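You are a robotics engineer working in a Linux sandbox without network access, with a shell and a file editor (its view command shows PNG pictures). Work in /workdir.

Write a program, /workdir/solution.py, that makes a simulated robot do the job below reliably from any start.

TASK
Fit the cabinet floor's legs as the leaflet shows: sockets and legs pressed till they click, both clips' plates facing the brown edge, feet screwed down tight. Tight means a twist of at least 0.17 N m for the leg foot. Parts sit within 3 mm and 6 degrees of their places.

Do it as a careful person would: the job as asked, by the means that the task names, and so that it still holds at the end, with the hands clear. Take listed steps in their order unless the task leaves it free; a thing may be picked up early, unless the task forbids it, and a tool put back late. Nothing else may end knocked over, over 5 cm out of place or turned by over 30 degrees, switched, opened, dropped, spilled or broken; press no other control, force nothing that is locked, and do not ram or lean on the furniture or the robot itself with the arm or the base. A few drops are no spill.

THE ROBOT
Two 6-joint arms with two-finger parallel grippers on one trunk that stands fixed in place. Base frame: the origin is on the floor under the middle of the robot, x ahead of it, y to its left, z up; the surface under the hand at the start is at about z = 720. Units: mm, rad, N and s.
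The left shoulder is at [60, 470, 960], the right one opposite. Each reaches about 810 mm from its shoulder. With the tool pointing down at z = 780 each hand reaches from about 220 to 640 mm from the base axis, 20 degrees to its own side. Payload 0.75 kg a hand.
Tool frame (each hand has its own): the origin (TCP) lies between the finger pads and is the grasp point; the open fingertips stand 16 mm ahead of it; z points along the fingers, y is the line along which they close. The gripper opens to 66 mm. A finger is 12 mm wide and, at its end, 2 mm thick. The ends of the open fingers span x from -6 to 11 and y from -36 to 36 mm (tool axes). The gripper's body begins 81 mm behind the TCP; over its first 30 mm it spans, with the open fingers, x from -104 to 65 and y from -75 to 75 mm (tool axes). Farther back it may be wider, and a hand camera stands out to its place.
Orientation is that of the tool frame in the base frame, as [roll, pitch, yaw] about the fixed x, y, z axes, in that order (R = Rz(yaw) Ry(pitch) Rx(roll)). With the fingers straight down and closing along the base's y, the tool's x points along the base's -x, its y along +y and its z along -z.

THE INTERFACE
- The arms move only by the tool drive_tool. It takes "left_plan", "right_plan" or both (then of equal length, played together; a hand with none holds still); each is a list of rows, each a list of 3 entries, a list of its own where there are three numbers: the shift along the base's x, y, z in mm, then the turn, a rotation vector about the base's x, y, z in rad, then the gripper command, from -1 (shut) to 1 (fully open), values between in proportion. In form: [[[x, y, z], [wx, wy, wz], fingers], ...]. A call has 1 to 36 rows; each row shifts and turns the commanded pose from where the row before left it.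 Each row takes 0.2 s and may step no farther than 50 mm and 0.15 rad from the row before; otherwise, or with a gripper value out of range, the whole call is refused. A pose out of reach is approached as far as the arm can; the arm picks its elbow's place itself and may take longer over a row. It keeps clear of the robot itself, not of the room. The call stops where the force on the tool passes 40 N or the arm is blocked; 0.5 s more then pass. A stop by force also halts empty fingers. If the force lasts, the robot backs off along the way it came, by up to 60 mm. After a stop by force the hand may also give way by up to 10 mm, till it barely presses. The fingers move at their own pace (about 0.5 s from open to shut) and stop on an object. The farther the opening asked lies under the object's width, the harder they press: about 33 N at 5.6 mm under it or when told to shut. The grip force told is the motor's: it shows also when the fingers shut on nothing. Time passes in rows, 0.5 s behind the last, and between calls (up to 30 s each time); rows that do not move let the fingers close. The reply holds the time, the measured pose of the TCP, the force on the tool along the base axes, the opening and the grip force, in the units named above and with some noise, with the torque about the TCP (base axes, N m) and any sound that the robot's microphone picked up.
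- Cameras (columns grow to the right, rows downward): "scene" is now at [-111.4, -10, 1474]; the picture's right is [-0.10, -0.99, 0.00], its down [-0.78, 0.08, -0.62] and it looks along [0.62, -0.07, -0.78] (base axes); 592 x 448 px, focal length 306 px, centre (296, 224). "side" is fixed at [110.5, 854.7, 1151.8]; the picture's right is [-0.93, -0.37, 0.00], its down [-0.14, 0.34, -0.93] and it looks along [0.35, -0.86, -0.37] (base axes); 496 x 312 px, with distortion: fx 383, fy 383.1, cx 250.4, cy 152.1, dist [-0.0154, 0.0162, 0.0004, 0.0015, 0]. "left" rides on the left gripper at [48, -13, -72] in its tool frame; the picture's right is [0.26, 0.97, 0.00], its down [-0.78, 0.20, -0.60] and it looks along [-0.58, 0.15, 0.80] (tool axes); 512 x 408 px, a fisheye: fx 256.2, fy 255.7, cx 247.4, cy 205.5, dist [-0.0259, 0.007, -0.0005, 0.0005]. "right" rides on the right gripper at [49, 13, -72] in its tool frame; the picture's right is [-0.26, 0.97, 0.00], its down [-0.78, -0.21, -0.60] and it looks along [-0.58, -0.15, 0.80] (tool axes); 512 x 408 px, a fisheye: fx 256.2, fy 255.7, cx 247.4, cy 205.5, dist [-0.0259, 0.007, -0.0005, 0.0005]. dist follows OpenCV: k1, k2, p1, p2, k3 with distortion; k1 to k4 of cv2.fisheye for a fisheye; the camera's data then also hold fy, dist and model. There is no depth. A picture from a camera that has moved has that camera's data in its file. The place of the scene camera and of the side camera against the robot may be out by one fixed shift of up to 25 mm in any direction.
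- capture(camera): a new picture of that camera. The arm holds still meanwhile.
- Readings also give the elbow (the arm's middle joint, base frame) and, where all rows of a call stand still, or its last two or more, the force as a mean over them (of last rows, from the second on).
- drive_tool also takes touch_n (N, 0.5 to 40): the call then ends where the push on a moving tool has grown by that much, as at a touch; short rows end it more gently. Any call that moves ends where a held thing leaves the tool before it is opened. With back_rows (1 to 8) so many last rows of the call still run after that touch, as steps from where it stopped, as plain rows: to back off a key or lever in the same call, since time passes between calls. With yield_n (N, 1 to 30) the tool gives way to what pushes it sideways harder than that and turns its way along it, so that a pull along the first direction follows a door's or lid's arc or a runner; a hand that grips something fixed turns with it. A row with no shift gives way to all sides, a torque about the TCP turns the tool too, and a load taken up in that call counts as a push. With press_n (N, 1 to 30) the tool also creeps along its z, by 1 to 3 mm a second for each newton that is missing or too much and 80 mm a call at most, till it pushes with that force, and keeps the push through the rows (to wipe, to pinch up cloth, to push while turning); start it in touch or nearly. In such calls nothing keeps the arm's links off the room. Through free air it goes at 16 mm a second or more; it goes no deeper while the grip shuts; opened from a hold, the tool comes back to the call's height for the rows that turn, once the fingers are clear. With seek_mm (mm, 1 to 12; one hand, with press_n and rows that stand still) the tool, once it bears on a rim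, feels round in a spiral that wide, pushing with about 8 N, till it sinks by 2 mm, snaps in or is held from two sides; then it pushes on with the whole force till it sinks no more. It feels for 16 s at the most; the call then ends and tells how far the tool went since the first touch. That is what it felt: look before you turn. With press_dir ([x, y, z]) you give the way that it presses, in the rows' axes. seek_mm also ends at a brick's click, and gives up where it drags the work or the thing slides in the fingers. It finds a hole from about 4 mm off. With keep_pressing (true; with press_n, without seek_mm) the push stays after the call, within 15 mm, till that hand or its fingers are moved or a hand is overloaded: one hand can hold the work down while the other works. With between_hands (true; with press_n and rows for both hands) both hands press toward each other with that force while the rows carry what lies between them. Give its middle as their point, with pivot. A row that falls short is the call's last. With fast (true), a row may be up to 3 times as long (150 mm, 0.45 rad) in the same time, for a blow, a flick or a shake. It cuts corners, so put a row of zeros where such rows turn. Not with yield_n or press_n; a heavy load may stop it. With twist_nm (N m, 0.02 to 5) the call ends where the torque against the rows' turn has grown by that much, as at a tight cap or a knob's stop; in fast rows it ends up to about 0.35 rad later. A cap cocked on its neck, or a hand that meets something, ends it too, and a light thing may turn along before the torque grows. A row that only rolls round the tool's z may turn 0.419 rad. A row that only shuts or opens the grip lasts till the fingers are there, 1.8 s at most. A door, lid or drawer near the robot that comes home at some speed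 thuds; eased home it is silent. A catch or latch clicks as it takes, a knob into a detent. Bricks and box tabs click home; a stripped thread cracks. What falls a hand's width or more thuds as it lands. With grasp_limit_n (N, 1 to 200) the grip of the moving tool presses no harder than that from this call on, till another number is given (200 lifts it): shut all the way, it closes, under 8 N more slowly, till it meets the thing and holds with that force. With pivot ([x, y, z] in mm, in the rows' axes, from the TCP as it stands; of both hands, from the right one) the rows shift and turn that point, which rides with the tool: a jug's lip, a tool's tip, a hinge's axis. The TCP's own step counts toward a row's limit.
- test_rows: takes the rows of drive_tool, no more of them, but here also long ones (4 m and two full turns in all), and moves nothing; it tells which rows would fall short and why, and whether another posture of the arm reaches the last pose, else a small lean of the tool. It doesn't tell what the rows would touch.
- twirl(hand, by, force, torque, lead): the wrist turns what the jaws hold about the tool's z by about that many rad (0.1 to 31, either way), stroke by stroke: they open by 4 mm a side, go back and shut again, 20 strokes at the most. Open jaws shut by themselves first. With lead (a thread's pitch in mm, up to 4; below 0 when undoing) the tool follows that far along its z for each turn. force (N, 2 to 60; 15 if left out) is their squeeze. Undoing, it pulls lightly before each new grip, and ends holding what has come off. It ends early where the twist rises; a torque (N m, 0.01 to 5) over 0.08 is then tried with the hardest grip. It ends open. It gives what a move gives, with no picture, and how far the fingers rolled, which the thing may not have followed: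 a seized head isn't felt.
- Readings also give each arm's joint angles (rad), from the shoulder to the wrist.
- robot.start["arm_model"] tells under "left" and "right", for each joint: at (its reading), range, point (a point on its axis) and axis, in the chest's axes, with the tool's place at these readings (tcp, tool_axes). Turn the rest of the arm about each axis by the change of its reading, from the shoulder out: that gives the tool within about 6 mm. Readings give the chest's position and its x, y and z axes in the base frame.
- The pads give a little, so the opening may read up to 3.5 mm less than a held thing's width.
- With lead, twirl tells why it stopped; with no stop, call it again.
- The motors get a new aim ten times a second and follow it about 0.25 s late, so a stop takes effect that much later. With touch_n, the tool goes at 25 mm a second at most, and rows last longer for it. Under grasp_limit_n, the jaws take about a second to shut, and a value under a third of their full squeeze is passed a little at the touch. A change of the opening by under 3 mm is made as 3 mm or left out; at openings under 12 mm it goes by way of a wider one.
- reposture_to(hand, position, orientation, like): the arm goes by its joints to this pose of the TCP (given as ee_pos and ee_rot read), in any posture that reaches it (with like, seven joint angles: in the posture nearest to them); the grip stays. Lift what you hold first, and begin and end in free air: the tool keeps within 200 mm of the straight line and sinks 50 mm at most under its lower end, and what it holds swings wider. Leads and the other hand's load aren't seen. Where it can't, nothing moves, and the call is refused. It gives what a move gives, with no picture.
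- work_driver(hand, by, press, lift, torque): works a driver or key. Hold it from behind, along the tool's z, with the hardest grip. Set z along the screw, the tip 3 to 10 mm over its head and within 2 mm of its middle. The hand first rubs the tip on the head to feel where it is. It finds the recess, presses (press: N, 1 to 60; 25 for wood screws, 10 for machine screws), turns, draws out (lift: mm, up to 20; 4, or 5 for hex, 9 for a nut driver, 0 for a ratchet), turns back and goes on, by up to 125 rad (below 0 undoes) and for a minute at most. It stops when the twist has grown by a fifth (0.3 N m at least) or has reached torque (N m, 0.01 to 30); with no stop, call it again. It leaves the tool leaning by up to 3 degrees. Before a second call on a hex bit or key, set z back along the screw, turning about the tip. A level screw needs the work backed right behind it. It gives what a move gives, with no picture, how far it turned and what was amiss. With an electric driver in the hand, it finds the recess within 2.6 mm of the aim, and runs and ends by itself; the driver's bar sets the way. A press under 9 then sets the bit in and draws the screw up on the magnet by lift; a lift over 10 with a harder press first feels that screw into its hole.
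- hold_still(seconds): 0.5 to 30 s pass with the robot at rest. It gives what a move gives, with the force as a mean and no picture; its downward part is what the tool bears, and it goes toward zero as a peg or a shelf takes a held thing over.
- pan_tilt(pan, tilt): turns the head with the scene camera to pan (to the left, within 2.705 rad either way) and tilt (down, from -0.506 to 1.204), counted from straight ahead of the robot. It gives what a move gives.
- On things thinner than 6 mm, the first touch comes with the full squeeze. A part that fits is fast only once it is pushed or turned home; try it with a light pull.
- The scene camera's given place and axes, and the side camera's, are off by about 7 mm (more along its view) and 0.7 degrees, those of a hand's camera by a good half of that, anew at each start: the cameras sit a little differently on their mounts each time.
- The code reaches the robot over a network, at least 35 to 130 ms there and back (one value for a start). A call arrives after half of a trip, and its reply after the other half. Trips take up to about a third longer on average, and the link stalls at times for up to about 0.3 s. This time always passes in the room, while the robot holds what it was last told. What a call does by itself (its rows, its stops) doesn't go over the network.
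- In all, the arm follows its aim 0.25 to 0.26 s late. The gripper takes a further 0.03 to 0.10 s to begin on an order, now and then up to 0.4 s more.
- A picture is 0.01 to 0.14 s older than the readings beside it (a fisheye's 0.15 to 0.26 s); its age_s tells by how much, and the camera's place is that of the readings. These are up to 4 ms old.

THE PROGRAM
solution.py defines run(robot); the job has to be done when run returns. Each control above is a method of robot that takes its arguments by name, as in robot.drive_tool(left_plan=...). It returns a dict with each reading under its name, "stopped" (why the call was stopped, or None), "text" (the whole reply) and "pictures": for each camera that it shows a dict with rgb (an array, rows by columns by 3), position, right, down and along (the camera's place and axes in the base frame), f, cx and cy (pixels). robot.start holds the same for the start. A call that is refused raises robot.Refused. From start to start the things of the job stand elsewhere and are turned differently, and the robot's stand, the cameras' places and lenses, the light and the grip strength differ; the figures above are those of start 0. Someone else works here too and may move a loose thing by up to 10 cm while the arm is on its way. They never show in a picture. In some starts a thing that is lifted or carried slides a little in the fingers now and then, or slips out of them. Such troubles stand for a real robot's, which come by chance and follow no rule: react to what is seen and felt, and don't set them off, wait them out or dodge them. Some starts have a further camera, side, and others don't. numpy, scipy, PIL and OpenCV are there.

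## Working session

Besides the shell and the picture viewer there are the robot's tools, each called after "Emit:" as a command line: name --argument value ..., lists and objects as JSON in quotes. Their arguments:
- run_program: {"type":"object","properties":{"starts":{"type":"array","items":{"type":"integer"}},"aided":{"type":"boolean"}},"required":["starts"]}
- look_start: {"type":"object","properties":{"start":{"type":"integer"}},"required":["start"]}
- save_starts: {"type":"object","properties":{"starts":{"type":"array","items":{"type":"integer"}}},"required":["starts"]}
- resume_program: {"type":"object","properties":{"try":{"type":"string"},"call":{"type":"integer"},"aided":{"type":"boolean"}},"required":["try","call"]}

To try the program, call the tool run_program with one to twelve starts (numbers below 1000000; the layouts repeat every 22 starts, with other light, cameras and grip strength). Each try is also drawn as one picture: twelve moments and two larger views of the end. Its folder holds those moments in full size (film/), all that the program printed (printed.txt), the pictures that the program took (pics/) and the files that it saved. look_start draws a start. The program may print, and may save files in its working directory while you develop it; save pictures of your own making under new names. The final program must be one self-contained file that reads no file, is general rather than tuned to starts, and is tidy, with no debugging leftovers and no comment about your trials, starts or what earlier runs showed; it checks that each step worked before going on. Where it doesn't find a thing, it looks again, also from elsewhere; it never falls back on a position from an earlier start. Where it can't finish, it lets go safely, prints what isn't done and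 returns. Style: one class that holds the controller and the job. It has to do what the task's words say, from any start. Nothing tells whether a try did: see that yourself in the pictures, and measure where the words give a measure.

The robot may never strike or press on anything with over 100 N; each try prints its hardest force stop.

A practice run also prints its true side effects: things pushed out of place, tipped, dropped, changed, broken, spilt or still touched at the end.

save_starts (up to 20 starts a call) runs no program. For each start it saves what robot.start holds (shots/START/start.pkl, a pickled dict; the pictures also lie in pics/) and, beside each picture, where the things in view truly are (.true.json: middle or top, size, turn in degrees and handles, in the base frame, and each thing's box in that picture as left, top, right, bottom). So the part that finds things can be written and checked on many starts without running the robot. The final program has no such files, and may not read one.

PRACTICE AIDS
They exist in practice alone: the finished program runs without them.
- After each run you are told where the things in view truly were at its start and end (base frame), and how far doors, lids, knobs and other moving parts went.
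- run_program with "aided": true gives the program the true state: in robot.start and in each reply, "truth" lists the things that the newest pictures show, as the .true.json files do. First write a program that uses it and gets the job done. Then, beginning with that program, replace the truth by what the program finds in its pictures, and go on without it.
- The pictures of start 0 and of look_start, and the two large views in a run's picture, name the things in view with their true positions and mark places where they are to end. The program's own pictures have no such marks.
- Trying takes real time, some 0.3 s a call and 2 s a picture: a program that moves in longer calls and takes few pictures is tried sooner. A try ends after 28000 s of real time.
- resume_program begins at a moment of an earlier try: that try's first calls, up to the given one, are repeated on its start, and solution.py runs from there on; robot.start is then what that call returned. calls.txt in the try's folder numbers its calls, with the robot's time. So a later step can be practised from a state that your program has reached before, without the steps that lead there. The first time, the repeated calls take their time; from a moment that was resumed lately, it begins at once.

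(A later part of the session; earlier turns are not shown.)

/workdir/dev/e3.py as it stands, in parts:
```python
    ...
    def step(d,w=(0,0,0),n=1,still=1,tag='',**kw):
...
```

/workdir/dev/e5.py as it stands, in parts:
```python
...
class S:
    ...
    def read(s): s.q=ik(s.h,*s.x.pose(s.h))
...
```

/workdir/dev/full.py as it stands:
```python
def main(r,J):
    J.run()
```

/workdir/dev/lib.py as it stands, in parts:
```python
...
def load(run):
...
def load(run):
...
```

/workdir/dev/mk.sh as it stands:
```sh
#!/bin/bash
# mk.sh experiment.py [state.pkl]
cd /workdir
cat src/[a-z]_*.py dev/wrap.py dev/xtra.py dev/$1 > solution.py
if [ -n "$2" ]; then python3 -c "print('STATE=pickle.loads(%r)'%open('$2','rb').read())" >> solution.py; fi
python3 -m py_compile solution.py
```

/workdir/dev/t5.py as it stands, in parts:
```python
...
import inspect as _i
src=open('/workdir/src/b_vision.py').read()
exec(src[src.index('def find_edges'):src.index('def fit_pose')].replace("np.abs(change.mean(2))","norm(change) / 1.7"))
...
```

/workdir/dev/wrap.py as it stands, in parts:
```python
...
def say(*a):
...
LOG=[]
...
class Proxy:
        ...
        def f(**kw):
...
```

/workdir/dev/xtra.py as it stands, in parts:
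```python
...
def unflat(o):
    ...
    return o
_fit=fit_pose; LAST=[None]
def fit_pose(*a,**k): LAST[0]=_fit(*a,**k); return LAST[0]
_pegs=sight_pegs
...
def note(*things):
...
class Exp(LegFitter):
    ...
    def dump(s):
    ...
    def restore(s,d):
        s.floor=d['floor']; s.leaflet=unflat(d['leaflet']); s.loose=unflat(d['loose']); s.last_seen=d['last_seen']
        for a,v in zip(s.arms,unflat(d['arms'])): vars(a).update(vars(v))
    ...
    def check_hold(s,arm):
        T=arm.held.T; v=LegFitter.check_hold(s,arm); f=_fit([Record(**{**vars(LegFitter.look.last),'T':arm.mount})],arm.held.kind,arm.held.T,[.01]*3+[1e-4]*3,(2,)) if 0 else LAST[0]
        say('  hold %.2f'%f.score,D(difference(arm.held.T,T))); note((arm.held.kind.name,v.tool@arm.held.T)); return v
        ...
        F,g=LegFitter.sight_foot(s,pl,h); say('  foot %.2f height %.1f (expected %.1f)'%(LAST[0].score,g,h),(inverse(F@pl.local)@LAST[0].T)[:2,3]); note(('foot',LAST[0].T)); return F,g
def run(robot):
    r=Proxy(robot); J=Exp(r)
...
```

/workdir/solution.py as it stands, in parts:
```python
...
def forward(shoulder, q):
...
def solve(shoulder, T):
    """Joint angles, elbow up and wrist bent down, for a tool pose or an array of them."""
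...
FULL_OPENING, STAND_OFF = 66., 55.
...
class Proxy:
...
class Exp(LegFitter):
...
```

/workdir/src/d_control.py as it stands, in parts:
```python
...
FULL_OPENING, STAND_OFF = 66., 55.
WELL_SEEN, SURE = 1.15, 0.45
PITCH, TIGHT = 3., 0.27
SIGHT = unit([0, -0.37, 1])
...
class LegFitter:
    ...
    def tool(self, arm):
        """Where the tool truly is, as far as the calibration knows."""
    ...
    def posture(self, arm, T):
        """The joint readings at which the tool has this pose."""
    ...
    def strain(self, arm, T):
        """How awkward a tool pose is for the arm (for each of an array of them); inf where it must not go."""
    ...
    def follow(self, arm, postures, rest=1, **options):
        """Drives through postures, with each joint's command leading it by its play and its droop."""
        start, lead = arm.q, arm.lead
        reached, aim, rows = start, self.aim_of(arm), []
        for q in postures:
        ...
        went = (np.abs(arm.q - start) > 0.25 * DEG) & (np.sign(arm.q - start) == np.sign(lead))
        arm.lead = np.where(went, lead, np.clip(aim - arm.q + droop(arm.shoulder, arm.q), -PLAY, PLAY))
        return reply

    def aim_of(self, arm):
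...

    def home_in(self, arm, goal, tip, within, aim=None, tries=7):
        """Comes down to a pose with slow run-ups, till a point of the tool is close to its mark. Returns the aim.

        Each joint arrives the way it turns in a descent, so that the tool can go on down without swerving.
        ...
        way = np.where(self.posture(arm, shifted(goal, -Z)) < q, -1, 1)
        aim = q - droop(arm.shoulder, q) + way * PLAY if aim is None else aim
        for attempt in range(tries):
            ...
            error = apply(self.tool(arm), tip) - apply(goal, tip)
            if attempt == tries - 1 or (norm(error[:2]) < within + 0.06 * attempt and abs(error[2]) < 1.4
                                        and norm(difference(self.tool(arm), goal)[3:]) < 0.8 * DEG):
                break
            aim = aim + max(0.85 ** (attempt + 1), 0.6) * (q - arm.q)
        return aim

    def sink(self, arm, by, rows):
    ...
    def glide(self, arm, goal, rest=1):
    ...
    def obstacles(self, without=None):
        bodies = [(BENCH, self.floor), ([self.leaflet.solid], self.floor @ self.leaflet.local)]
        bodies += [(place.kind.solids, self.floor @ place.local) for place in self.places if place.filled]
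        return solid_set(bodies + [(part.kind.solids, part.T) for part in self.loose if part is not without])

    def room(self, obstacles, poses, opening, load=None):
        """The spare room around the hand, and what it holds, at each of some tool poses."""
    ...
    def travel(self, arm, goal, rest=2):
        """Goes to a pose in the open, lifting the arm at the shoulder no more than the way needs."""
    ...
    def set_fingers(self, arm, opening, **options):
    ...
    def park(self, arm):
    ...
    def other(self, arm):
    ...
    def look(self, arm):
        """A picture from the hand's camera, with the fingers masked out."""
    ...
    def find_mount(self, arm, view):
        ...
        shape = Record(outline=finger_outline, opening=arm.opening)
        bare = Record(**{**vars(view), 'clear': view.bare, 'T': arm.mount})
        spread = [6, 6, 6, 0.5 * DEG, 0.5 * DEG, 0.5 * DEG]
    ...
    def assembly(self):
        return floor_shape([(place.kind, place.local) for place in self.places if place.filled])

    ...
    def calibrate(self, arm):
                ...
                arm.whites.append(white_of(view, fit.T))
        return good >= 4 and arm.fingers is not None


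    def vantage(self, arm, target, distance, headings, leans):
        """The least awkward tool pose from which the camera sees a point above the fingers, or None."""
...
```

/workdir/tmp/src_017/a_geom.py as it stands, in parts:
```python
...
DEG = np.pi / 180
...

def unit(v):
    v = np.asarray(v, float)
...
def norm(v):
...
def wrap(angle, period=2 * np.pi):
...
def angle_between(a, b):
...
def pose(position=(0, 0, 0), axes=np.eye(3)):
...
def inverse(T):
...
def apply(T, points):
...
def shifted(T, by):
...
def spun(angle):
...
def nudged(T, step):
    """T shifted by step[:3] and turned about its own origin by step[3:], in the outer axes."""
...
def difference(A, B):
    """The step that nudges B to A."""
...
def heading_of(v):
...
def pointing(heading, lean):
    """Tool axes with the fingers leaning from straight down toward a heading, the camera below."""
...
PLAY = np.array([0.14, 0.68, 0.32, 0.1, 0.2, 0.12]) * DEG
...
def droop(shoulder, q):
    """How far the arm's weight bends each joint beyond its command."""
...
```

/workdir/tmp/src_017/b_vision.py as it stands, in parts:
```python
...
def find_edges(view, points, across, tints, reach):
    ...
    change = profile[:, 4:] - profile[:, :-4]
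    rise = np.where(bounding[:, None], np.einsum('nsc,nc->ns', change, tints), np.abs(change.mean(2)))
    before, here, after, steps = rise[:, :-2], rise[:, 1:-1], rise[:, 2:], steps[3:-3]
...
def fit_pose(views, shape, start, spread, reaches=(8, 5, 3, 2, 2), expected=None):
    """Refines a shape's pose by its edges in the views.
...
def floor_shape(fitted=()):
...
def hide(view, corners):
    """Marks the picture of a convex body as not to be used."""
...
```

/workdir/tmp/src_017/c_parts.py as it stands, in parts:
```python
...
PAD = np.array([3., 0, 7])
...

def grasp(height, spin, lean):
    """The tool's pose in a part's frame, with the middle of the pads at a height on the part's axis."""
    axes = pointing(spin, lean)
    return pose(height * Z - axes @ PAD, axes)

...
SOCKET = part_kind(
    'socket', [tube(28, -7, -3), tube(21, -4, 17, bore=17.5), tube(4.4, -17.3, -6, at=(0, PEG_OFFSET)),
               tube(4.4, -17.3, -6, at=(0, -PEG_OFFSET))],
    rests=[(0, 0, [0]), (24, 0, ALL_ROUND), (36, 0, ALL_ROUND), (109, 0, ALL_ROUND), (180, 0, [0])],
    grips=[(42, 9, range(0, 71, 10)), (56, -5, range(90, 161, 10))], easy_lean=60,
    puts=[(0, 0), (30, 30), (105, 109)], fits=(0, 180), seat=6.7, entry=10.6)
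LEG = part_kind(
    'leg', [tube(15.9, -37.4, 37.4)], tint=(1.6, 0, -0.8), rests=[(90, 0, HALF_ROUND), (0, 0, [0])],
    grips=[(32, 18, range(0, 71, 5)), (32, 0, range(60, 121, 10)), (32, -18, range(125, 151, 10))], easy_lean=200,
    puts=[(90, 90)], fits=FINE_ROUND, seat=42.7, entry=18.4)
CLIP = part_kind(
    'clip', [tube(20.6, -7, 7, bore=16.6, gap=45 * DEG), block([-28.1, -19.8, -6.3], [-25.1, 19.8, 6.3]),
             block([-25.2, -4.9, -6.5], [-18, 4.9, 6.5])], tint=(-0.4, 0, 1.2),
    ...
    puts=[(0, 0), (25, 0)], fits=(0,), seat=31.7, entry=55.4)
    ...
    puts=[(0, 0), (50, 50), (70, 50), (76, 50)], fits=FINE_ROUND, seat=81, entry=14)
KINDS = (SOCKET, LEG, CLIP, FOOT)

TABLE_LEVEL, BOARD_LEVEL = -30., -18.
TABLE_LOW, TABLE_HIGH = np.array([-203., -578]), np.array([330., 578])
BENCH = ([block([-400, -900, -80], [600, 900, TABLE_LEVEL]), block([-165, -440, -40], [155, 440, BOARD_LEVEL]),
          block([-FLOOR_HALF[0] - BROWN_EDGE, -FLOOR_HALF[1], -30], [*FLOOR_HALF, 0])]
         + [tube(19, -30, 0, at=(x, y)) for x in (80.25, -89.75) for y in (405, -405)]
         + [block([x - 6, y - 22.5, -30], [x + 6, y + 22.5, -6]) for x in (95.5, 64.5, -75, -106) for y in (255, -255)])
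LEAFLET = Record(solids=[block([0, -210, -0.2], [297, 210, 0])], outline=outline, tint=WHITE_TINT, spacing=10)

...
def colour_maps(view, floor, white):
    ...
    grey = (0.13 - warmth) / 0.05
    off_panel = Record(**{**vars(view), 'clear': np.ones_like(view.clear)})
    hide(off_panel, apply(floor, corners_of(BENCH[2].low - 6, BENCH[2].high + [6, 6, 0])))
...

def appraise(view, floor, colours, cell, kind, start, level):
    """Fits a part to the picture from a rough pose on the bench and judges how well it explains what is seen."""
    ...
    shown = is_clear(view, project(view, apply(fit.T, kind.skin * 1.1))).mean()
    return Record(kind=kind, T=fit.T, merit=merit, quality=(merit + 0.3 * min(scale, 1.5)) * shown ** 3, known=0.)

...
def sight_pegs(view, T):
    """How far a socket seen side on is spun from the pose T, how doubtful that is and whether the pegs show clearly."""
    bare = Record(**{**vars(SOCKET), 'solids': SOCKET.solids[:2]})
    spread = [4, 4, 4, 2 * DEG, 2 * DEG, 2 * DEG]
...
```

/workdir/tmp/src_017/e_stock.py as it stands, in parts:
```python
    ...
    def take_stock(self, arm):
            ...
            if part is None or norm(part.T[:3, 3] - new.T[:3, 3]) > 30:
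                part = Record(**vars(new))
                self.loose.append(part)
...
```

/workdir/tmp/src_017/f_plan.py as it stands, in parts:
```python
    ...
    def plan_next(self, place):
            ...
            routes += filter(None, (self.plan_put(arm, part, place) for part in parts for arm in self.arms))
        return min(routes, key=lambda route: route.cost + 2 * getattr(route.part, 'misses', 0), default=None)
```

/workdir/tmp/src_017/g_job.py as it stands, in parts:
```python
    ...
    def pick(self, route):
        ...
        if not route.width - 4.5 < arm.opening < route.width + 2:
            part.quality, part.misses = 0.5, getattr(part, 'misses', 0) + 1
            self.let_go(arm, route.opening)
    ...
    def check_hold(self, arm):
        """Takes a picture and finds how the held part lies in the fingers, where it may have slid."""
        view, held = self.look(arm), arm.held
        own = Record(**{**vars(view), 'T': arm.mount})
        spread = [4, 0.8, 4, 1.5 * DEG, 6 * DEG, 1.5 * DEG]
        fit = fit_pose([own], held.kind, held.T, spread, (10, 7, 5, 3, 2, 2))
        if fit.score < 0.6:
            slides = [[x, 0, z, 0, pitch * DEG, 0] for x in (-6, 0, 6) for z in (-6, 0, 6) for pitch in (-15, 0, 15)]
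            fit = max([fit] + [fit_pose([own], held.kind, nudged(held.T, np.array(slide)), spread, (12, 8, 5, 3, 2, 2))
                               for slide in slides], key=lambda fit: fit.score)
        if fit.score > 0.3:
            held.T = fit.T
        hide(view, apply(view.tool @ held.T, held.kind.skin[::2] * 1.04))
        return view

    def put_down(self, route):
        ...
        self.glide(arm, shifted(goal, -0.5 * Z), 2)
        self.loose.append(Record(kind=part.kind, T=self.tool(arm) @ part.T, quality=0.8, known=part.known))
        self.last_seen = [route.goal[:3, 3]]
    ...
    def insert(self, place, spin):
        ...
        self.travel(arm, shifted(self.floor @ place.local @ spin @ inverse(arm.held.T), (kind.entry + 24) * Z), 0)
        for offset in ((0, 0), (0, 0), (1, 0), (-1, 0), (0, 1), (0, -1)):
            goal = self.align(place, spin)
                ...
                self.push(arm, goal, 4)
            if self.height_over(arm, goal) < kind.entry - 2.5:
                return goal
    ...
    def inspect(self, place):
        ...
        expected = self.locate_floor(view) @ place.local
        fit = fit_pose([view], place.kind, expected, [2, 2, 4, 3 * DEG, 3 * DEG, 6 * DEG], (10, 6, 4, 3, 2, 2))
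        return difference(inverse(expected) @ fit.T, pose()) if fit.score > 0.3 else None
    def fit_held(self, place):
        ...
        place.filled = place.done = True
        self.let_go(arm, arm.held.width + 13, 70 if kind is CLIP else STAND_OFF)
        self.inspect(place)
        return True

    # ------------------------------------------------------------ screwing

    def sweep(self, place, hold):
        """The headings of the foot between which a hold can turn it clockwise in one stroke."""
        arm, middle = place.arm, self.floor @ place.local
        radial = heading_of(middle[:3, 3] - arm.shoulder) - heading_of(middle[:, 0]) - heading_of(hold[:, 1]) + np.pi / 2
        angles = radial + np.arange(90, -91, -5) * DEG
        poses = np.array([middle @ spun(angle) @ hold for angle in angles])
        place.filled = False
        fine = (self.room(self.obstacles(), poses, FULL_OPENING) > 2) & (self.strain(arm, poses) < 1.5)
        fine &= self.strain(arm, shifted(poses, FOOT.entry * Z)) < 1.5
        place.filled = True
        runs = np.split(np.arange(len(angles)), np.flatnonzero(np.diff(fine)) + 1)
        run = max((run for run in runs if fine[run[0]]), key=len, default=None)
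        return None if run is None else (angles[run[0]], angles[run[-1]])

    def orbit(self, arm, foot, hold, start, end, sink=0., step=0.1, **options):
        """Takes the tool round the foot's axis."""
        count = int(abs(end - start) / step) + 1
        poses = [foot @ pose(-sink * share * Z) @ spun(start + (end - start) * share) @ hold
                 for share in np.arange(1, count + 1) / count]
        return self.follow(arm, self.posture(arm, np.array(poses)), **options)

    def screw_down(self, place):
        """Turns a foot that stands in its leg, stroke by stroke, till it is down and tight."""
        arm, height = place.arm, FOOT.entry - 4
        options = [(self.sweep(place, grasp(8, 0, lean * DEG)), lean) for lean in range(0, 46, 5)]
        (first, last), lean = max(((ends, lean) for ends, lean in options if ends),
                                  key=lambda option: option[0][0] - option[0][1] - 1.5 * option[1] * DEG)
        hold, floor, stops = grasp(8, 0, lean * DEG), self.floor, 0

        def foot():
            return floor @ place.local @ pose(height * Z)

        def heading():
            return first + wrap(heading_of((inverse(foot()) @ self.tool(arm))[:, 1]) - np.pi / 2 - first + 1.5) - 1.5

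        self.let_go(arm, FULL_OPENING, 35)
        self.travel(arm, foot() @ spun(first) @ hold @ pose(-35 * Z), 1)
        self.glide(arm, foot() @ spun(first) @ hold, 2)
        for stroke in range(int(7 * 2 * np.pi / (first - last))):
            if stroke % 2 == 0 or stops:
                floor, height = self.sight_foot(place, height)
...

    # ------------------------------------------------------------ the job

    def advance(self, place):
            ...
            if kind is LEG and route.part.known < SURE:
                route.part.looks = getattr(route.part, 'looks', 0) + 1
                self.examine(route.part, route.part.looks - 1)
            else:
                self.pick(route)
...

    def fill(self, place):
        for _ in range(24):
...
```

```bash
cd /workdir; python3 - <<'EOF'
import re
def sub(path, old, new, count=1):
    s=open(path).read()
    assert s.count(old)>=1, (path, old)
    if count==1: assert s.count(old)==1, (path, old, s.count(old))
    open(path,'w').write(s.replace(old,new))
A,B,C,D,E,F,G=['src/'+n for n in ('a_geom.py','b_vision.py','c_parts.py','d_control.py','e_stock.py','f_plan.py','g_job.py')]
sub(A,'''def unit(v):''','''def altered(record, **changes):
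    return Record(**{**vars(record), **changes})


def unit(v):''')
sub(B,"np.abs(change.mean(2)))","norm(change) / 1.7)")
sub(C,"off_panel = Record(**{**vars(view), 'clear': np.ones_like(view.clear)})","off_panel = altered(view, clear=np.ones_like(view.clear))")
sub(C,"bare = Record(**{**vars(SOCKET), 'solids': SOCKET.solids[:2]})","bare = altered(SOCKET, solids=SOCKET.solids[:2])")
sub(C,"return Record(kind=kind, T=fit.T, merit=merit, quality=(merit + 0.3 * min(scale, 1.5)) * shown ** 3, known=0.)",
      "return loose_part(kind, fit.T, (merit + 0.3 * min(scale, 1.5)) * shown ** 3, merit=merit)")
sub(C,'''def appraise(''','''def loose_part(kind, T, quality, known=0., merit=0.):
    """quality tells how well the part was seen, known how sure its spin or the way round it lies is."""
    return Record(kind=kind, T=T, quality=quality, known=known, merit=merit, misses=0, looks=0)


def appraise(''')
sub(C,'''KINDS = (SOCKET, LEG, CLIP, FOOT)
''','''KINDS = (SOCKET, LEG, CLIP, FOOT)
PLATE = pose([-26.6, 0, 0])


def close_up(kind):
    """A part's shape for close pictures, in which a leg may be lighter or darker than what lies behind it."""
    return altered(kind, tint=(0, 0, 0)) if kind is LEG else kind

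''')
sub(D,"bare = Record(**{**vars(view), 'clear': view.bare, 'T': arm.mount})","bare = altered(view, clear=view.bare, T=arm.mount)")
sub(D,"start, lead = arm.q, arm.lead\n","start, lead = arm.q, np.clip(arm.lead, -PLAY, PLAY)\n")
sub(D,'''        arm.lead = np.where(went, lead, np.clip(aim - arm.q + droop(arm.shoulder, arm.q), -PLAY, PLAY))
''','''        lead = np.where(went, lead, np.clip(aim - arm.q + droop(arm.shoulder, arm.q), -PLAY, PLAY))
        arm.lead = np.zeros(6) if reply['stopped'] else lead
''')
sub(D,'''    def home_in(self, arm, goal, tip, within, aim=None, tries=7):
        """Comes down to a pose with slow run-ups, till a point of the tool is close to its mark. Returns the aim.
''','''    def home_in(self, arm, goal, tip, within=0.5, tries=7):
        """Comes down to a pose with slow run-ups, till a point of the tool is close to its mark.
''')
sub(D,"aim = q - droop(arm.shoulder, q) + way * PLAY if aim is None else aim","aim = q - droop(arm.shoulder, q) + way * PLAY")
sub(D,'''            aim = aim + max(0.85 ** (attempt + 1), 0.6) * (q - arm.q)
        return aim
''','''            aim = aim + max(0.85 ** (attempt + 1), 0.6) * (q - arm.q)
''')
sub(D,'''            if attempt == tries - 1 or (norm(error[:2]) < within + 0.06 * attempt and abs(error[2]) < 1.4
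                                        and norm(difference(self.tool(arm), goal)[3:]) < 0.8 * DEG):''','''            if (norm(error[:2]) < within + 0.06 * attempt and abs(error[2]) < 1.4
                    and norm(difference(self.tool(arm), goal)[3:]) < 0.8 * DEG):''')
sub(D,"for place in self.places if place.filled]\n        return solid_set","for place in self.places\n                   if place.filled and place is not without]\n        return solid_set")
sub(D,"floor_shape([(place.kind, place.local) for place in self.places if place.filled])","floor_shape([(place.kind, place.local) for place in self.places if place.done])")
sub(D,"return good >= 4 and arm.fingers is not None\n\n\n","return good >= 4 and arm.fingers is not None\n\n")
sub(E,"part = Record(**vars(new))","part = altered(new)")
sub(F,"2 * getattr(route.part, 'misses', 0)","2 * route.part.misses")
sub(G,"part.quality, part.misses = 0.5, getattr(part, 'misses', 0) + 1","part.quality, part.misses = 0.5, part.misses + 1")
sub(G,"self.loose.append(Record(kind=part.kind, T=self.tool(arm) @ part.T, quality=0.8, known=part.known))","self.loose.append(loose_part(part.kind, self.tool(arm) @ part.T, 0.8, part.known))")
sub(G,'''                route.part.looks = getattr(route.part, 'looks', 0) + 1
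                self.examine(route.part, route.part.looks - 1)
''','''                self.examine(route.part, route.part.looks)
                route.part.looks += 1
''')
s=open(G).read()
a=s.index("        view, held = self.look(arm), arm.held\n"); b=s.index("        hide(view, apply(view.tool @ held.T")
s=s[:a]+'''        view, held = self.look(arm), arm.held
        own, shape = altered(view, T=arm.mount), close_up(held.kind)
        spread = np.diag([4, 0.8, 4, 1.5 * DEG, 6 * DEG, 1.5 * DEG]) ** 2
        spread[3:, 3:] += np.outer(held.T[:3, 2], held.T[:3, 2]) * (6 * DEG * (held.kind is CLIP)) ** 2
        fit = fit_pose([own], shape, held.T, spread, (10, 7, 5, 3, 2, 2))
        slides = [np.array([x, 0, z, 0, pitch * DEG, 0]) for x, z, pitch in product((-6, 0, 6), (-6, 0, 6), (-14, 0, 14))]
        rival = max((fit_pose([own], shape, nudged(held.T, slide), spread, (12, 8, 5, 3, 2, 2)) for slide in slides),
                    key=lambda fit: fit.score)
        fit = rival if rival.score > fit.score + 0.05 else fit
        if fit.score > 0.3:
            held.T = fit.T
'''+s[b:]
a=s.index("        for offset in ((0, 0), (0, 0), (1, 0)"); b=s.index("            if self.height_over(arm, goal) < kind.entry - 2.5:")
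s=s[:a]+'''        for offset in ((0, 0), (0, 0), (0.9, 0), (-0.9, 0), (0, 0.9), (0, -0.9)):
            goal = self.align(place, spin)
            if goal is None:
                break
            goal = shifted(goal, [*offset, 0])
            self.home_in(arm, shifted(goal, (kind.entry + 2.5) * Z), apply(arm.held.T, kind.skin[:, 2].min() * Z))
            self.sink(arm, 7, 7)
            for hopeless in (2, -1.2):
                if -2.7 < self.height_over(arm, goal) - kind.entry < hopeless:
                    self.sink(arm, 3, 3)
'''+s[b:]
s=s.replace("fit = fit_pose([view], place.kind, expected, [2, 2, 4,","fit = fit_pose([view], close_up(place.kind), expected, [2, 2, 4,")
a=s.index("    def sweep("); b=s.index("    # ------------------------------------------------------------ the job")
s=s[:a]+'''    def sweep(self, place, hold):
        """The headings of the foot between which a hold can turn it clockwise in one stroke."""
        arm, middle = place.arm, self.floor @ place.local
        radial = heading_of(middle[:3, 3] - arm.shoulder) - heading_of(middle[:, 0]) - heading_of(hold[:, 1]) + np.pi / 2
        angles = radial + np.arange(90, -91, -5) * DEG
        poses = np.array([middle @ spun(angle) @ hold for angle in angles])
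        fine = (self.room(self.obstacles(without=place), poses, FULL_OPENING) > 2) & (self.strain(arm, poses) < 1.5)
        fine &= self.strain(arm, shifted(poses, FOOT.entry * Z)) < 1.5
        runs = np.split(angles, np.flatnonzero(np.diff(fine)) + 1)[int(not fine[0])::2]
        return max(((run[0], run[-1]) for run in runs), key=lambda ends: ends[0] - ends[1], default=(0, 0))

    def orbit(self, arm, axis, hold, start, end, sink=0., step=0.1, **options):
        """Takes the tool round the z of a pose."""
        count = int(abs(end - start) / step) + 1
        poses = [axis @ pose(-sink * share * Z) @ spun(start + (end - start) * share) @ hold
                 for share in np.arange(1, count + 1) / count]
        return self.follow(arm, self.posture(arm, np.array(poses)), **options)

    def sight_foot(self, place, foot):
        """Takes a picture, and returns the pose of a foot that stands in its leg and its height above its seat."""
        view = self.look(place.arm)
        fit = fit_pose([view], FOOT, foot, [2, 2, 3, DEG, DEG, DEG], (12, 8, 5, 3, 2, 2))
        foot = fit.T if fit.score > 0.4 else foot
        hide(view, apply(foot, FOOT.skin[::2] * 1.04))
        seat = self.locate_floor(view) @ place.local
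        offset = apply(inverse(seat), foot[:3, 3])
        return seat @ pose(offset * [0.6, 0.6, 1]), offset[2]

    def stroke(self, arm, foot, hold, first, last, gently):
        """Grips the foot, turns it, lets go and turns back. Returns the angle turned and whether the twist ended it."""
        upright, start = hold[2, 2] < -0.999, foot @ spun(first) @ hold
        error = difference(self.tool(arm), start)
        if (norm(error[:2]) if upright else abs(error[:3] @ start[:3, 1])) > 0.9 or norm(error[:3]) > 2.2:
            self.home_in(arm, start, apply(inverse(hold), 8 * Z), 0.6, 5)
        axis = self.tool(arm) @ inverse(spun(first) @ hold) if upright else foot
        self.set_fingers(arm, 0, grasp_limit_n=20)
        if abs(arm.opening - 48.5) > 3:
            raise RuntimeError('the foot is not where it should be')
        grip = inverse(axis @ spun(first)) @ self.tool(arm)
        reply = self.orbit(arm, axis, grip, first, last, LEAD * (first - last), 0.05 if gently else 0.1, twist_nm=TIGHT)
        angle = wrap(-heading_of((inverse(axis @ spun(first)) @ self.tool(arm) @ inverse(grip))[:, 0]) - 1.5) + 1.5
        self.set_fingers(arm, 62)
        self.orbit(arm, shifted(axis, -LEAD * angle * Z), hold, first - angle, first, rest=2)
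        return angle, bool(reply['stopped'])

    def screw_down(self, place):
        """Turns a foot that stands in its leg, stroke by stroke, till it is down and tight."""
        arm, holds = place.arm, [grasp(8, 0, lean * DEG, PAD * [lean > 0, 1, 1]) for lean in range(0, 46, 5)]
        sweeps = [self.sweep(place, hold) for hold in holds]
        choice = np.argmax([first - last - 7.5 * DEG * k for k, (first, last) in enumerate(sweeps)])
        (first, last), hold = sweeps[choice], holds[choice]
        foot, turned, stops = self.floor @ place.local @ pose(LEAD * THREAD * Z), 0, 0
        self.let_go(arm, FULL_OPENING, 35)
        self.travel(arm, foot @ spun(first) @ hold @ pose(-35 * Z), 1)
        self.glide(arm, foot @ spun(first) @ hold, 2)
        for _ in range(int(2 * THREAD / max(first - last, 0.5))):
            foot, height = self.sight_foot(place, foot)
            if stops >= (2 if turned > 0.96 * THREAD else 4):
                place.done = height < 3.5
                break
            angle, stopped = self.stroke(arm, foot, hold, first, last, turned + first - last > 0.9 * THREAD)
            stops = 0 if not stopped else stops + 1 if angle < 25 * DEG else 1
            foot, turned = shifted(foot, -LEAD * angle * Z), turned + angle
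        self.let_go(arm, FULL_OPENING, 45)

    # ------------------------------------------------------------ turning the clips

    def sight_clip(self, place):
        """Takes a picture, and returns a fitted clip's place and how far the clip is turned from it (None if unseen)."""
        view = self.look(place.arm)
        seat = self.locate_floor(view) @ place.local
        spread = [1, 1, 1.5, 1.5 * DEG, 1.5 * DEG, 8 * DEG]
        fit = max((fit_pose([view], CLIP, seat @ spun(spin * DEG), spread, (8, 5, 3, 2, 2)) for spin in range(-40, 41, 8)),
                  key=lambda fit: fit.score)
        spin = heading_of((inverse(seat) @ fit.T)[:, 0])
        return pose(fit.T[:3, 3], seat[:3, :3]), spin if fit.score > 0.4 else None

    def square_clip(self, place):
        """Turns a fitted clip by its plate till that faces the brown edge. Returns whether it does."""
        arm, hold = place.arm, PLATE @ grasp(1, 0, 35 * DEG)
        self.park(self.other(arm))
        arm.grip = 56
        self.travel(arm, self.floor @ place.local @ hold @ pose(-35 * Z))
        for attempt in range(4):
            seat, spin = self.sight_clip(place)
            if spin is None or abs(spin) < 2.5 * DEG or attempt == 3:
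                break
            self.glide(arm, seat @ spun(spin) @ hold @ pose(-20 * Z))
            self.glide(arm, seat @ spun(spin) @ hold)
            self.home_in(arm, seat @ spun(spin) @ hold, PAD)
            self.set_fingers(arm, 0, grasp_limit_n=8)
            self.orbit(arm, seat, inverse(seat @ spun(spin)) @ self.tool(arm), spin, 0, step=0.02, rest=2)
            self.let_go(arm, 56, 35)
        return spin is not None and abs(spin) < 5 * DEG

'''+s[b:]
a=s.index("    def fill(self, place):")
s=s[:a]+'''    def persist(self, place, step):
        """Repeats a step of the work on a place till the place is done or no way is left."""
        for _ in range(24):
            try:
                if place.done or not step(place):
                    break
            except (RuntimeError, self.robot.Refused) as setback:
                print(f'Setback: {setback}.')
                self.recover()
        return place.done

    def finish_clip(self, place):
        place.done = self.square_clip(place)
        return False

    def stand_down(self):
        """Lays down whatever is still held and parks the arms."""
        for arm in self.arms:
            if arm.held:
                spot = apply(self.floor, -(self.tool(arm)[2, :3] @ apply(arm.held.T, arm.held.kind.skin).T).min() * Z)
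                self.travel(arm, pose(spot + 25 * Z, self.tool(arm)[:3, :3]))
                self.glide(arm, pose(spot, self.tool(arm)[:3, :3]), 2)
                self.let_go(arm, FULL_OPENING)
            self.park(arm)

    def run(self):
        if self.set_up() and all(self.persist(place, self.advance) for place in self.places):
            for place in self.places:
                if place.kind is CLIP:
                    place.done = False
                    self.persist(place, self.finish_clip)
        self.stand_down()
        left = [place.kind.name for place in self.places if not place.done]
        print('Not done: ' + ', '.join(left) if left else 'All parts are fitted.')
'''
open(G,'w').write(s)
sub(C,'''def grasp(height, spin, lean):
    """The tool's pose in a part's frame, with the middle of the pads at a height on the part's axis."""
    axes = pointing(spin, lean)
    return pose(height * Z - axes @ PAD, axes)''','''def grasp(height, spin, lean, pad=PAD):
    """The tool's pose in a part's frame, with a point of the pads at a height on the part's axis."""
    axes = pointing(spin, lean)
    return pose(height * Z - axes @ pad, axes)''')
sub(D,"PITCH, TIGHT = 3., 0.27","LEAD, THREAD, TIGHT = 3 / (2 * np.pi), 3.45 * 2 * np.pi, 0.27")

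X='dev/xtra.py'
s=open(X).read()
a=s.index("    def orbit("); b=s.index("def run(robot)")
s=s[:a]+'''    def home_in(s,arm,goal,tip,*a,**k):
        n=len(LOG); LegFitter.home_in(s,arm,goal,tip,*a,**k); say('  home',len(LOG)-n,apply(s.tool(arm),tip)-apply(goal,tip),'%.1f'%(norm(difference(s.tool(arm),goal)[3:])/DEG)); s.homed=goal,tip
    def sink(s,arm,by,rows):
        o=LegFitter.sink(s,arm,by,rows); goal,tip=s.homed; say('  sink',by,apply(s.tool(arm),tip)-apply(goal,tip)+2.5*Z,'F',arm.force); return o
    def orbit(s,arm,axis,hold,a,b,*x,**k):
        o=LegFitter.orbit(s,arm,axis,hold,a,b,*x,**k)
        if 'twist_nm' in k or 'step' in k:
            C=s.tool(arm)@inverse(hold); say('  stroke %.0f of %.0f lean %.0f'%(wrap(a-heading_of((inverse(axis)@C)[:,0])-1.5)/DEG+1.5/DEG,(a-b)/DEG,angle_between(hold[:3,2],-Z)/DEG),C[:3,3]-axis[:3,3],'tilt %.1f'%(angle_between(C[:3,2],axis[:3,2])/DEG),'F',arm.force,'Mz',o[arm.name+'_wrist_torque'][2],'op',arm.opening,'STOP' if o['stopped'] else '')
        return o
    def sight_foot(s,pl,foot):
        T,h=LegFitter.sight_foot(s,pl,foot); say('  foot height %.1f'%h,'shift',T[:3,3]-foot[:3,3]); note(('foot',T)); return T,h
    def sight_clip(s,pl):
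        T,a=LegFitter.sight_clip(s,pl); say('  clip',None if a is None else '%.1f'%(a/DEG),T[:3,3],[ (t['centre'],t['yaw']) for t in s.robot.truth if ('clip' in t['name'] and norm(t['centre']-T[:3,3])<30) or 'floor' in t['name']]); note(('clip',T@spun(a or 0))); return T,a
    def square_clip(s,pl): s.dump(); say('== square',pl.hole,'real %.0f'%(time.time()-REAL)); return LegFitter.square_clip(s,pl)
'''+s[b:]
s=s.replace("""f=_fit([Record(**{**vars(LegFitter.look.last),'T':arm.mount})],arm.held.kind,arm.held.T,[.01]*3+[1e-4]*3,(2,)) if 0 else LAST[0]""","f=next((f for f in FITS if f.T is arm.held.T),LAST[0])")
s=s.replace("_fit=fit_pose; LAST=[None]\ndef fit_pose(*a,**k): LAST[0]=_fit(*a,**k); return LAST[0]","_fit=fit_pose; LAST=[None]; FITS=[]\ndef fit_pose(*a,**k): LAST[0]=_fit(*a,**k); FITS.append(LAST[0]); del FITS[:-40]; return LAST[0]")
s=s.replace("s.loose=unflat(d['loose']);","s.loose=[Record(**{'misses':0,'looks':0,**vars(p)}) for p in unflat(d['loose'])];")
open(X,'w').write(s)
EOF
cat > dev/e17.py <<'EOF'
def main(r,J):
    J.set_up()
    for pl in J.places:
        if pl.kind is CLIP:
            real=pl.local
            for off in (0,9,0,-6,0):
                pl.local=real@spun(off*DEG); say('target',off)
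                if off: pl.done=False
                say(J.square_clip(pl)); pl.done=True
    J.stand_down()
EOF
dev/mk.sh e17.py runs/017_start1/state995.pkl; tail -3 runs/017_start1/calls.txt
```

```text
993 1773.6 s drive_tool
994 1773.6 s capture
995 1777.7 s drive_tool
```

```bash
cd /workdir; python3 - <<'EOF'
G='src/g_job.py'
s=open(G).read()
s=s.replace('''        self.let_go(arm, arm.held.width + 13, 70 if kind is CLIP else STAND_OFF)
        self.inspect(place)
        return True
''','''        self.let_go(arm, arm.held.width + 13, 70 if kind is CLIP else STAND_OFF)
        if kind is CLIP:
            self.square_clip(place)
        else:
            self.inspect(place)
        return True
''')
open(G,'w').write(s)
EOF
cat > dev/mock.py <<'EOF'
# kinematic mock: python3 dev/mock.py run state 'code'
import sys,os,pickle
src=open('/workdir/solution.py').read(); os.makedirs('/workdir/tmp/mock',exist_ok=True); os.chdir('/workdir/tmp/mock'); open('out.txt','w').close()
exec(compile(src,'solution.py','exec'))
run_,n=sys.argv[1],int(sys.argv[2])
L=pickle.load(open(f'/workdir/runs/{run_}/log.pkl','rb'))
STATE=pickle.load(open(f'/workdir/runs/{run_}/state{n}.pkl','rb'))
class Mock:
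    class Refused(Exception): pass
    def __init__(s):
        last=[o for _,_,o in L[:n+1] if 'left_ee_pos' in o][-1]; s.start={**L[0][2],**last,'pictures':{}}; s.state=dict(s.start); s.pic={c:p for _,_,o in L for c,p in (o.get('pictures') or {}).items()}; s.C={}; s.q={}; s.sh={}; s.turned=0; s.width=48.4
        for h in('left','right'):
            s.sh[h]=np.round(np.add(s.start['arm_model'][h]['point'][1],s.start['chest position']))
            q=s.q[h]=solve(s.sh[h],pose(last[h+'_ee_pos'],Rotation.from_euler('xyz',last[h+'_ee_rot']).as_matrix())); s.C[h]=forward(s.sh[h],q-droop(s.sh[h],q))
    def drive_tool(s,twist_nm=None,grasp_limit_n=None,**plans):
        stop=None
        for k,rows in plans.items():
            h=k[:-5]; assert 1<=len(rows)<=36
            for d,w,g in rows:
                assert norm(d)<=50 and norm(w)<=.15 and -1<=g<=1
                if twist_nm:
                    if s.turned>22.2: stop='torque grew'; s.C[h]=forward(s.sh[h],s.q[h]-droop(s.sh[h],s.q[h])); break
                    s.turned-=w[2]
                s.C[h]=nudged(s.C[h],np.r_[d,w]); c=solve(s.sh[h],s.C[h]); c=c+droop(s.sh[h],s.q[h]); s.q[h]=np.clip(s.q[h],c-PLAY,c+PLAY)
                s.state[h+'_opening']=(g+1)*33 if g>-1 else s.width
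            T=forward(s.sh[h],s.q[h]); s.state[h+'_ee_pos']=T[:3,3].tolist(); s.state[h+'_ee_rot']=Rotation.from_matrix(T[:3,:3]).as_euler('xyz').tolist()
        return {**s.state,'stopped':stop,'heard':'snap'}
    def capture(s,camera): return {**s.state,'pictures':{camera:{**s.pic[camera],'rgb':np.full((408,512,3),90,np.uint8)}}}
M=Mock(); r=Proxy(M); J=Exp(r); J.set_up(); P=J.places
exec(sys.argv[3]); print(open('out.txt').read())
EOF
dev/mk.sh full.py; python3 dev/mock.py 017_start1 639 'J.advance(P[10]); J.advance(P[10]); print(P[10].done, J.square_clip(P[8]))' | cut -c1-150; python3 dev/mock.py 017_start1 379 'M.width=30.4; J.stand_down()' | tail -5
```

```text
True False
[0] == foot 3  real 0 held
[0]   insert head 14 lean 20 strain 0.0
[3]   hold 0.00 [0. 0. 0. 0. 0. 0.]
[3]   floor 0.00 200 [0. 0. 0.] [0. 0. 0.] 
[4]   home 1 [-0.01 -0.   -0.01] 0.0
[5]   sink 7 [-0.  -0.  -4.5] F [-0.6  0.3 -2.8]
[5]   inserted 4.5
[5] == foot 3  real 1 held
[10]   floor 0.00 467 [0. 0. 0.] [0. 0. 0.] 
[10]   foot height 10.4 shift [ 0. -0.  0.]
[12]   stroke 150 of 150 lean 15 [ 0.    0.   -1.25] tilt 0.0 F [-0.6  0.3 -2.8] Mz -0.05 op 48.4 
[15]   floor 0.00 456 [0. 0. 0.] [0. 0. 0.] 
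[15]   foot height 9.1 shift [-0.  0.  0.]
[17]   stroke 150 of 150 lean 15 [ 0.    0.   -1.25] tilt 0.0 F [-0.6  0.3 -2.8] Mz -0.05 op 48.4 
[20]   floor 0.00 488 [0. 0. 0.] [0. 0. 0.] 
[20]   foot height 7.9 shift [-0.  0.  0.]
[22]   stroke 150 of 150 lean 15 [ 0.    0.   -1.25] tilt 0.0 F [-0.6  0.3 -2.8] Mz -0.05 op 48.4 
[25]   floor 0.00 486 [0. 0. 0.] [0. 0. 0.] 
[25]   foot height 6.6 shift [-0.  0.  0.]
[27]   stroke 150 of 150 lean 15 [ 0.    0.   -1.25] tilt 0.0 F [-0.6  0.3 -2.8] Mz -0.05 op 48.4 
[30]   floor 0.00 485 [ 0. -0.  0.] [0. 0. 0.] 
[30]   foot height 5.4 shift [-0.  0.  0.]
[32]   stroke 150 of 150 lean 15 [ 0.    0.   -1.25] tilt 0.0 F [-0.6  0.3 -2.8] Mz -0.05 op 48.4 
[35]   floor 0.00 482 [0. 0. 0.] [0. 0. 0.] 
[35]   foot height 4.1 shift [-0.  0.  0.]
[37]   stroke 150 of 150 lean 15 [ 0.    0.   -1.25] tilt 0.0 F [-0.6  0.3 -2.8] Mz -0.05 op 48.4 
[40]   floor 0.00 479 [ 0. -0.  0.] [0. 0. 0.] 
[40]   foot height 2.9 shift [-0.  0.  0.]
[42]   stroke 150 of 150 lean 15 [ 0.    0.   -1.25] tilt 0.0 F [-0.6  0.3 -2.8] Mz -0.05 op 48.4 
[45]   floor 0.00 473 [0. 0. 0.] [0. 0. 0.] 
[45]   foot height 1.6 shift [-0.  0.  0.]
[48]   stroke 150 of 150 lean 15 [ 0.    0.   -1.25] tilt 0.0 F [-0.6  0.3 -2.8] Mz -0.05 op 48.4 
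[51]   floor 0.00 472 [0. 0. 0.] [0. 0. 0.] 
[51]   foot height 0.4 shift [-0.  0.  0.]
[53]   stroke 74 of 150 lean 15 [-0.05 -0.04 -0.92] tilt 0.0 F [-0.6  0.3 -2.8] Mz -0.05 op 48.4 STOP
[56]   floor 0.00 473 [ 0. -0.  0.] [0. 0. 0.] 
[56]   foot height -0.3 shift [-0.  0.  0.]
[58]   stroke 0 of 150 lean 15 [0. 0. 0.] tilt 0.0 F [-0.6  0.3 -2.8] Mz -0.05 op 48.4 STOP
[61]   floor 0.00 473 [ 0. -0.  0.] [0. 0. 0.] 
[61]   foot height -0.3 shift [-0.  0.  0.]
[63] == square 1 real 4
[65]   floor 0.00 341 [ 0. -0.  0.] [0. 0. 0.] 
[65]   clip None [ 393.45 -101.92  781.63] [([386.0, -101.0, 782.0], -90.0), ([456.0, 39.0, 741.0], -90.0)]
```

```bash
cd /workdir; cat > dev/full2.py <<'EOF'
def main(r,J):
    J.run(); J.dump()
    if all(p.done for p in J.places):
        pl=J.places[8]; real=pl.local
        for off in (8,0):
            pl.local=real@spun(off*DEG); say('target',off); pl.done=False
            say(J.square_clip(pl))
        J.stand_down()
EOF
dev/mk.sh full2.py; mkdir -p tmp/src_021; cp src/* tmp/src_021/
```

```text
(no output)
```

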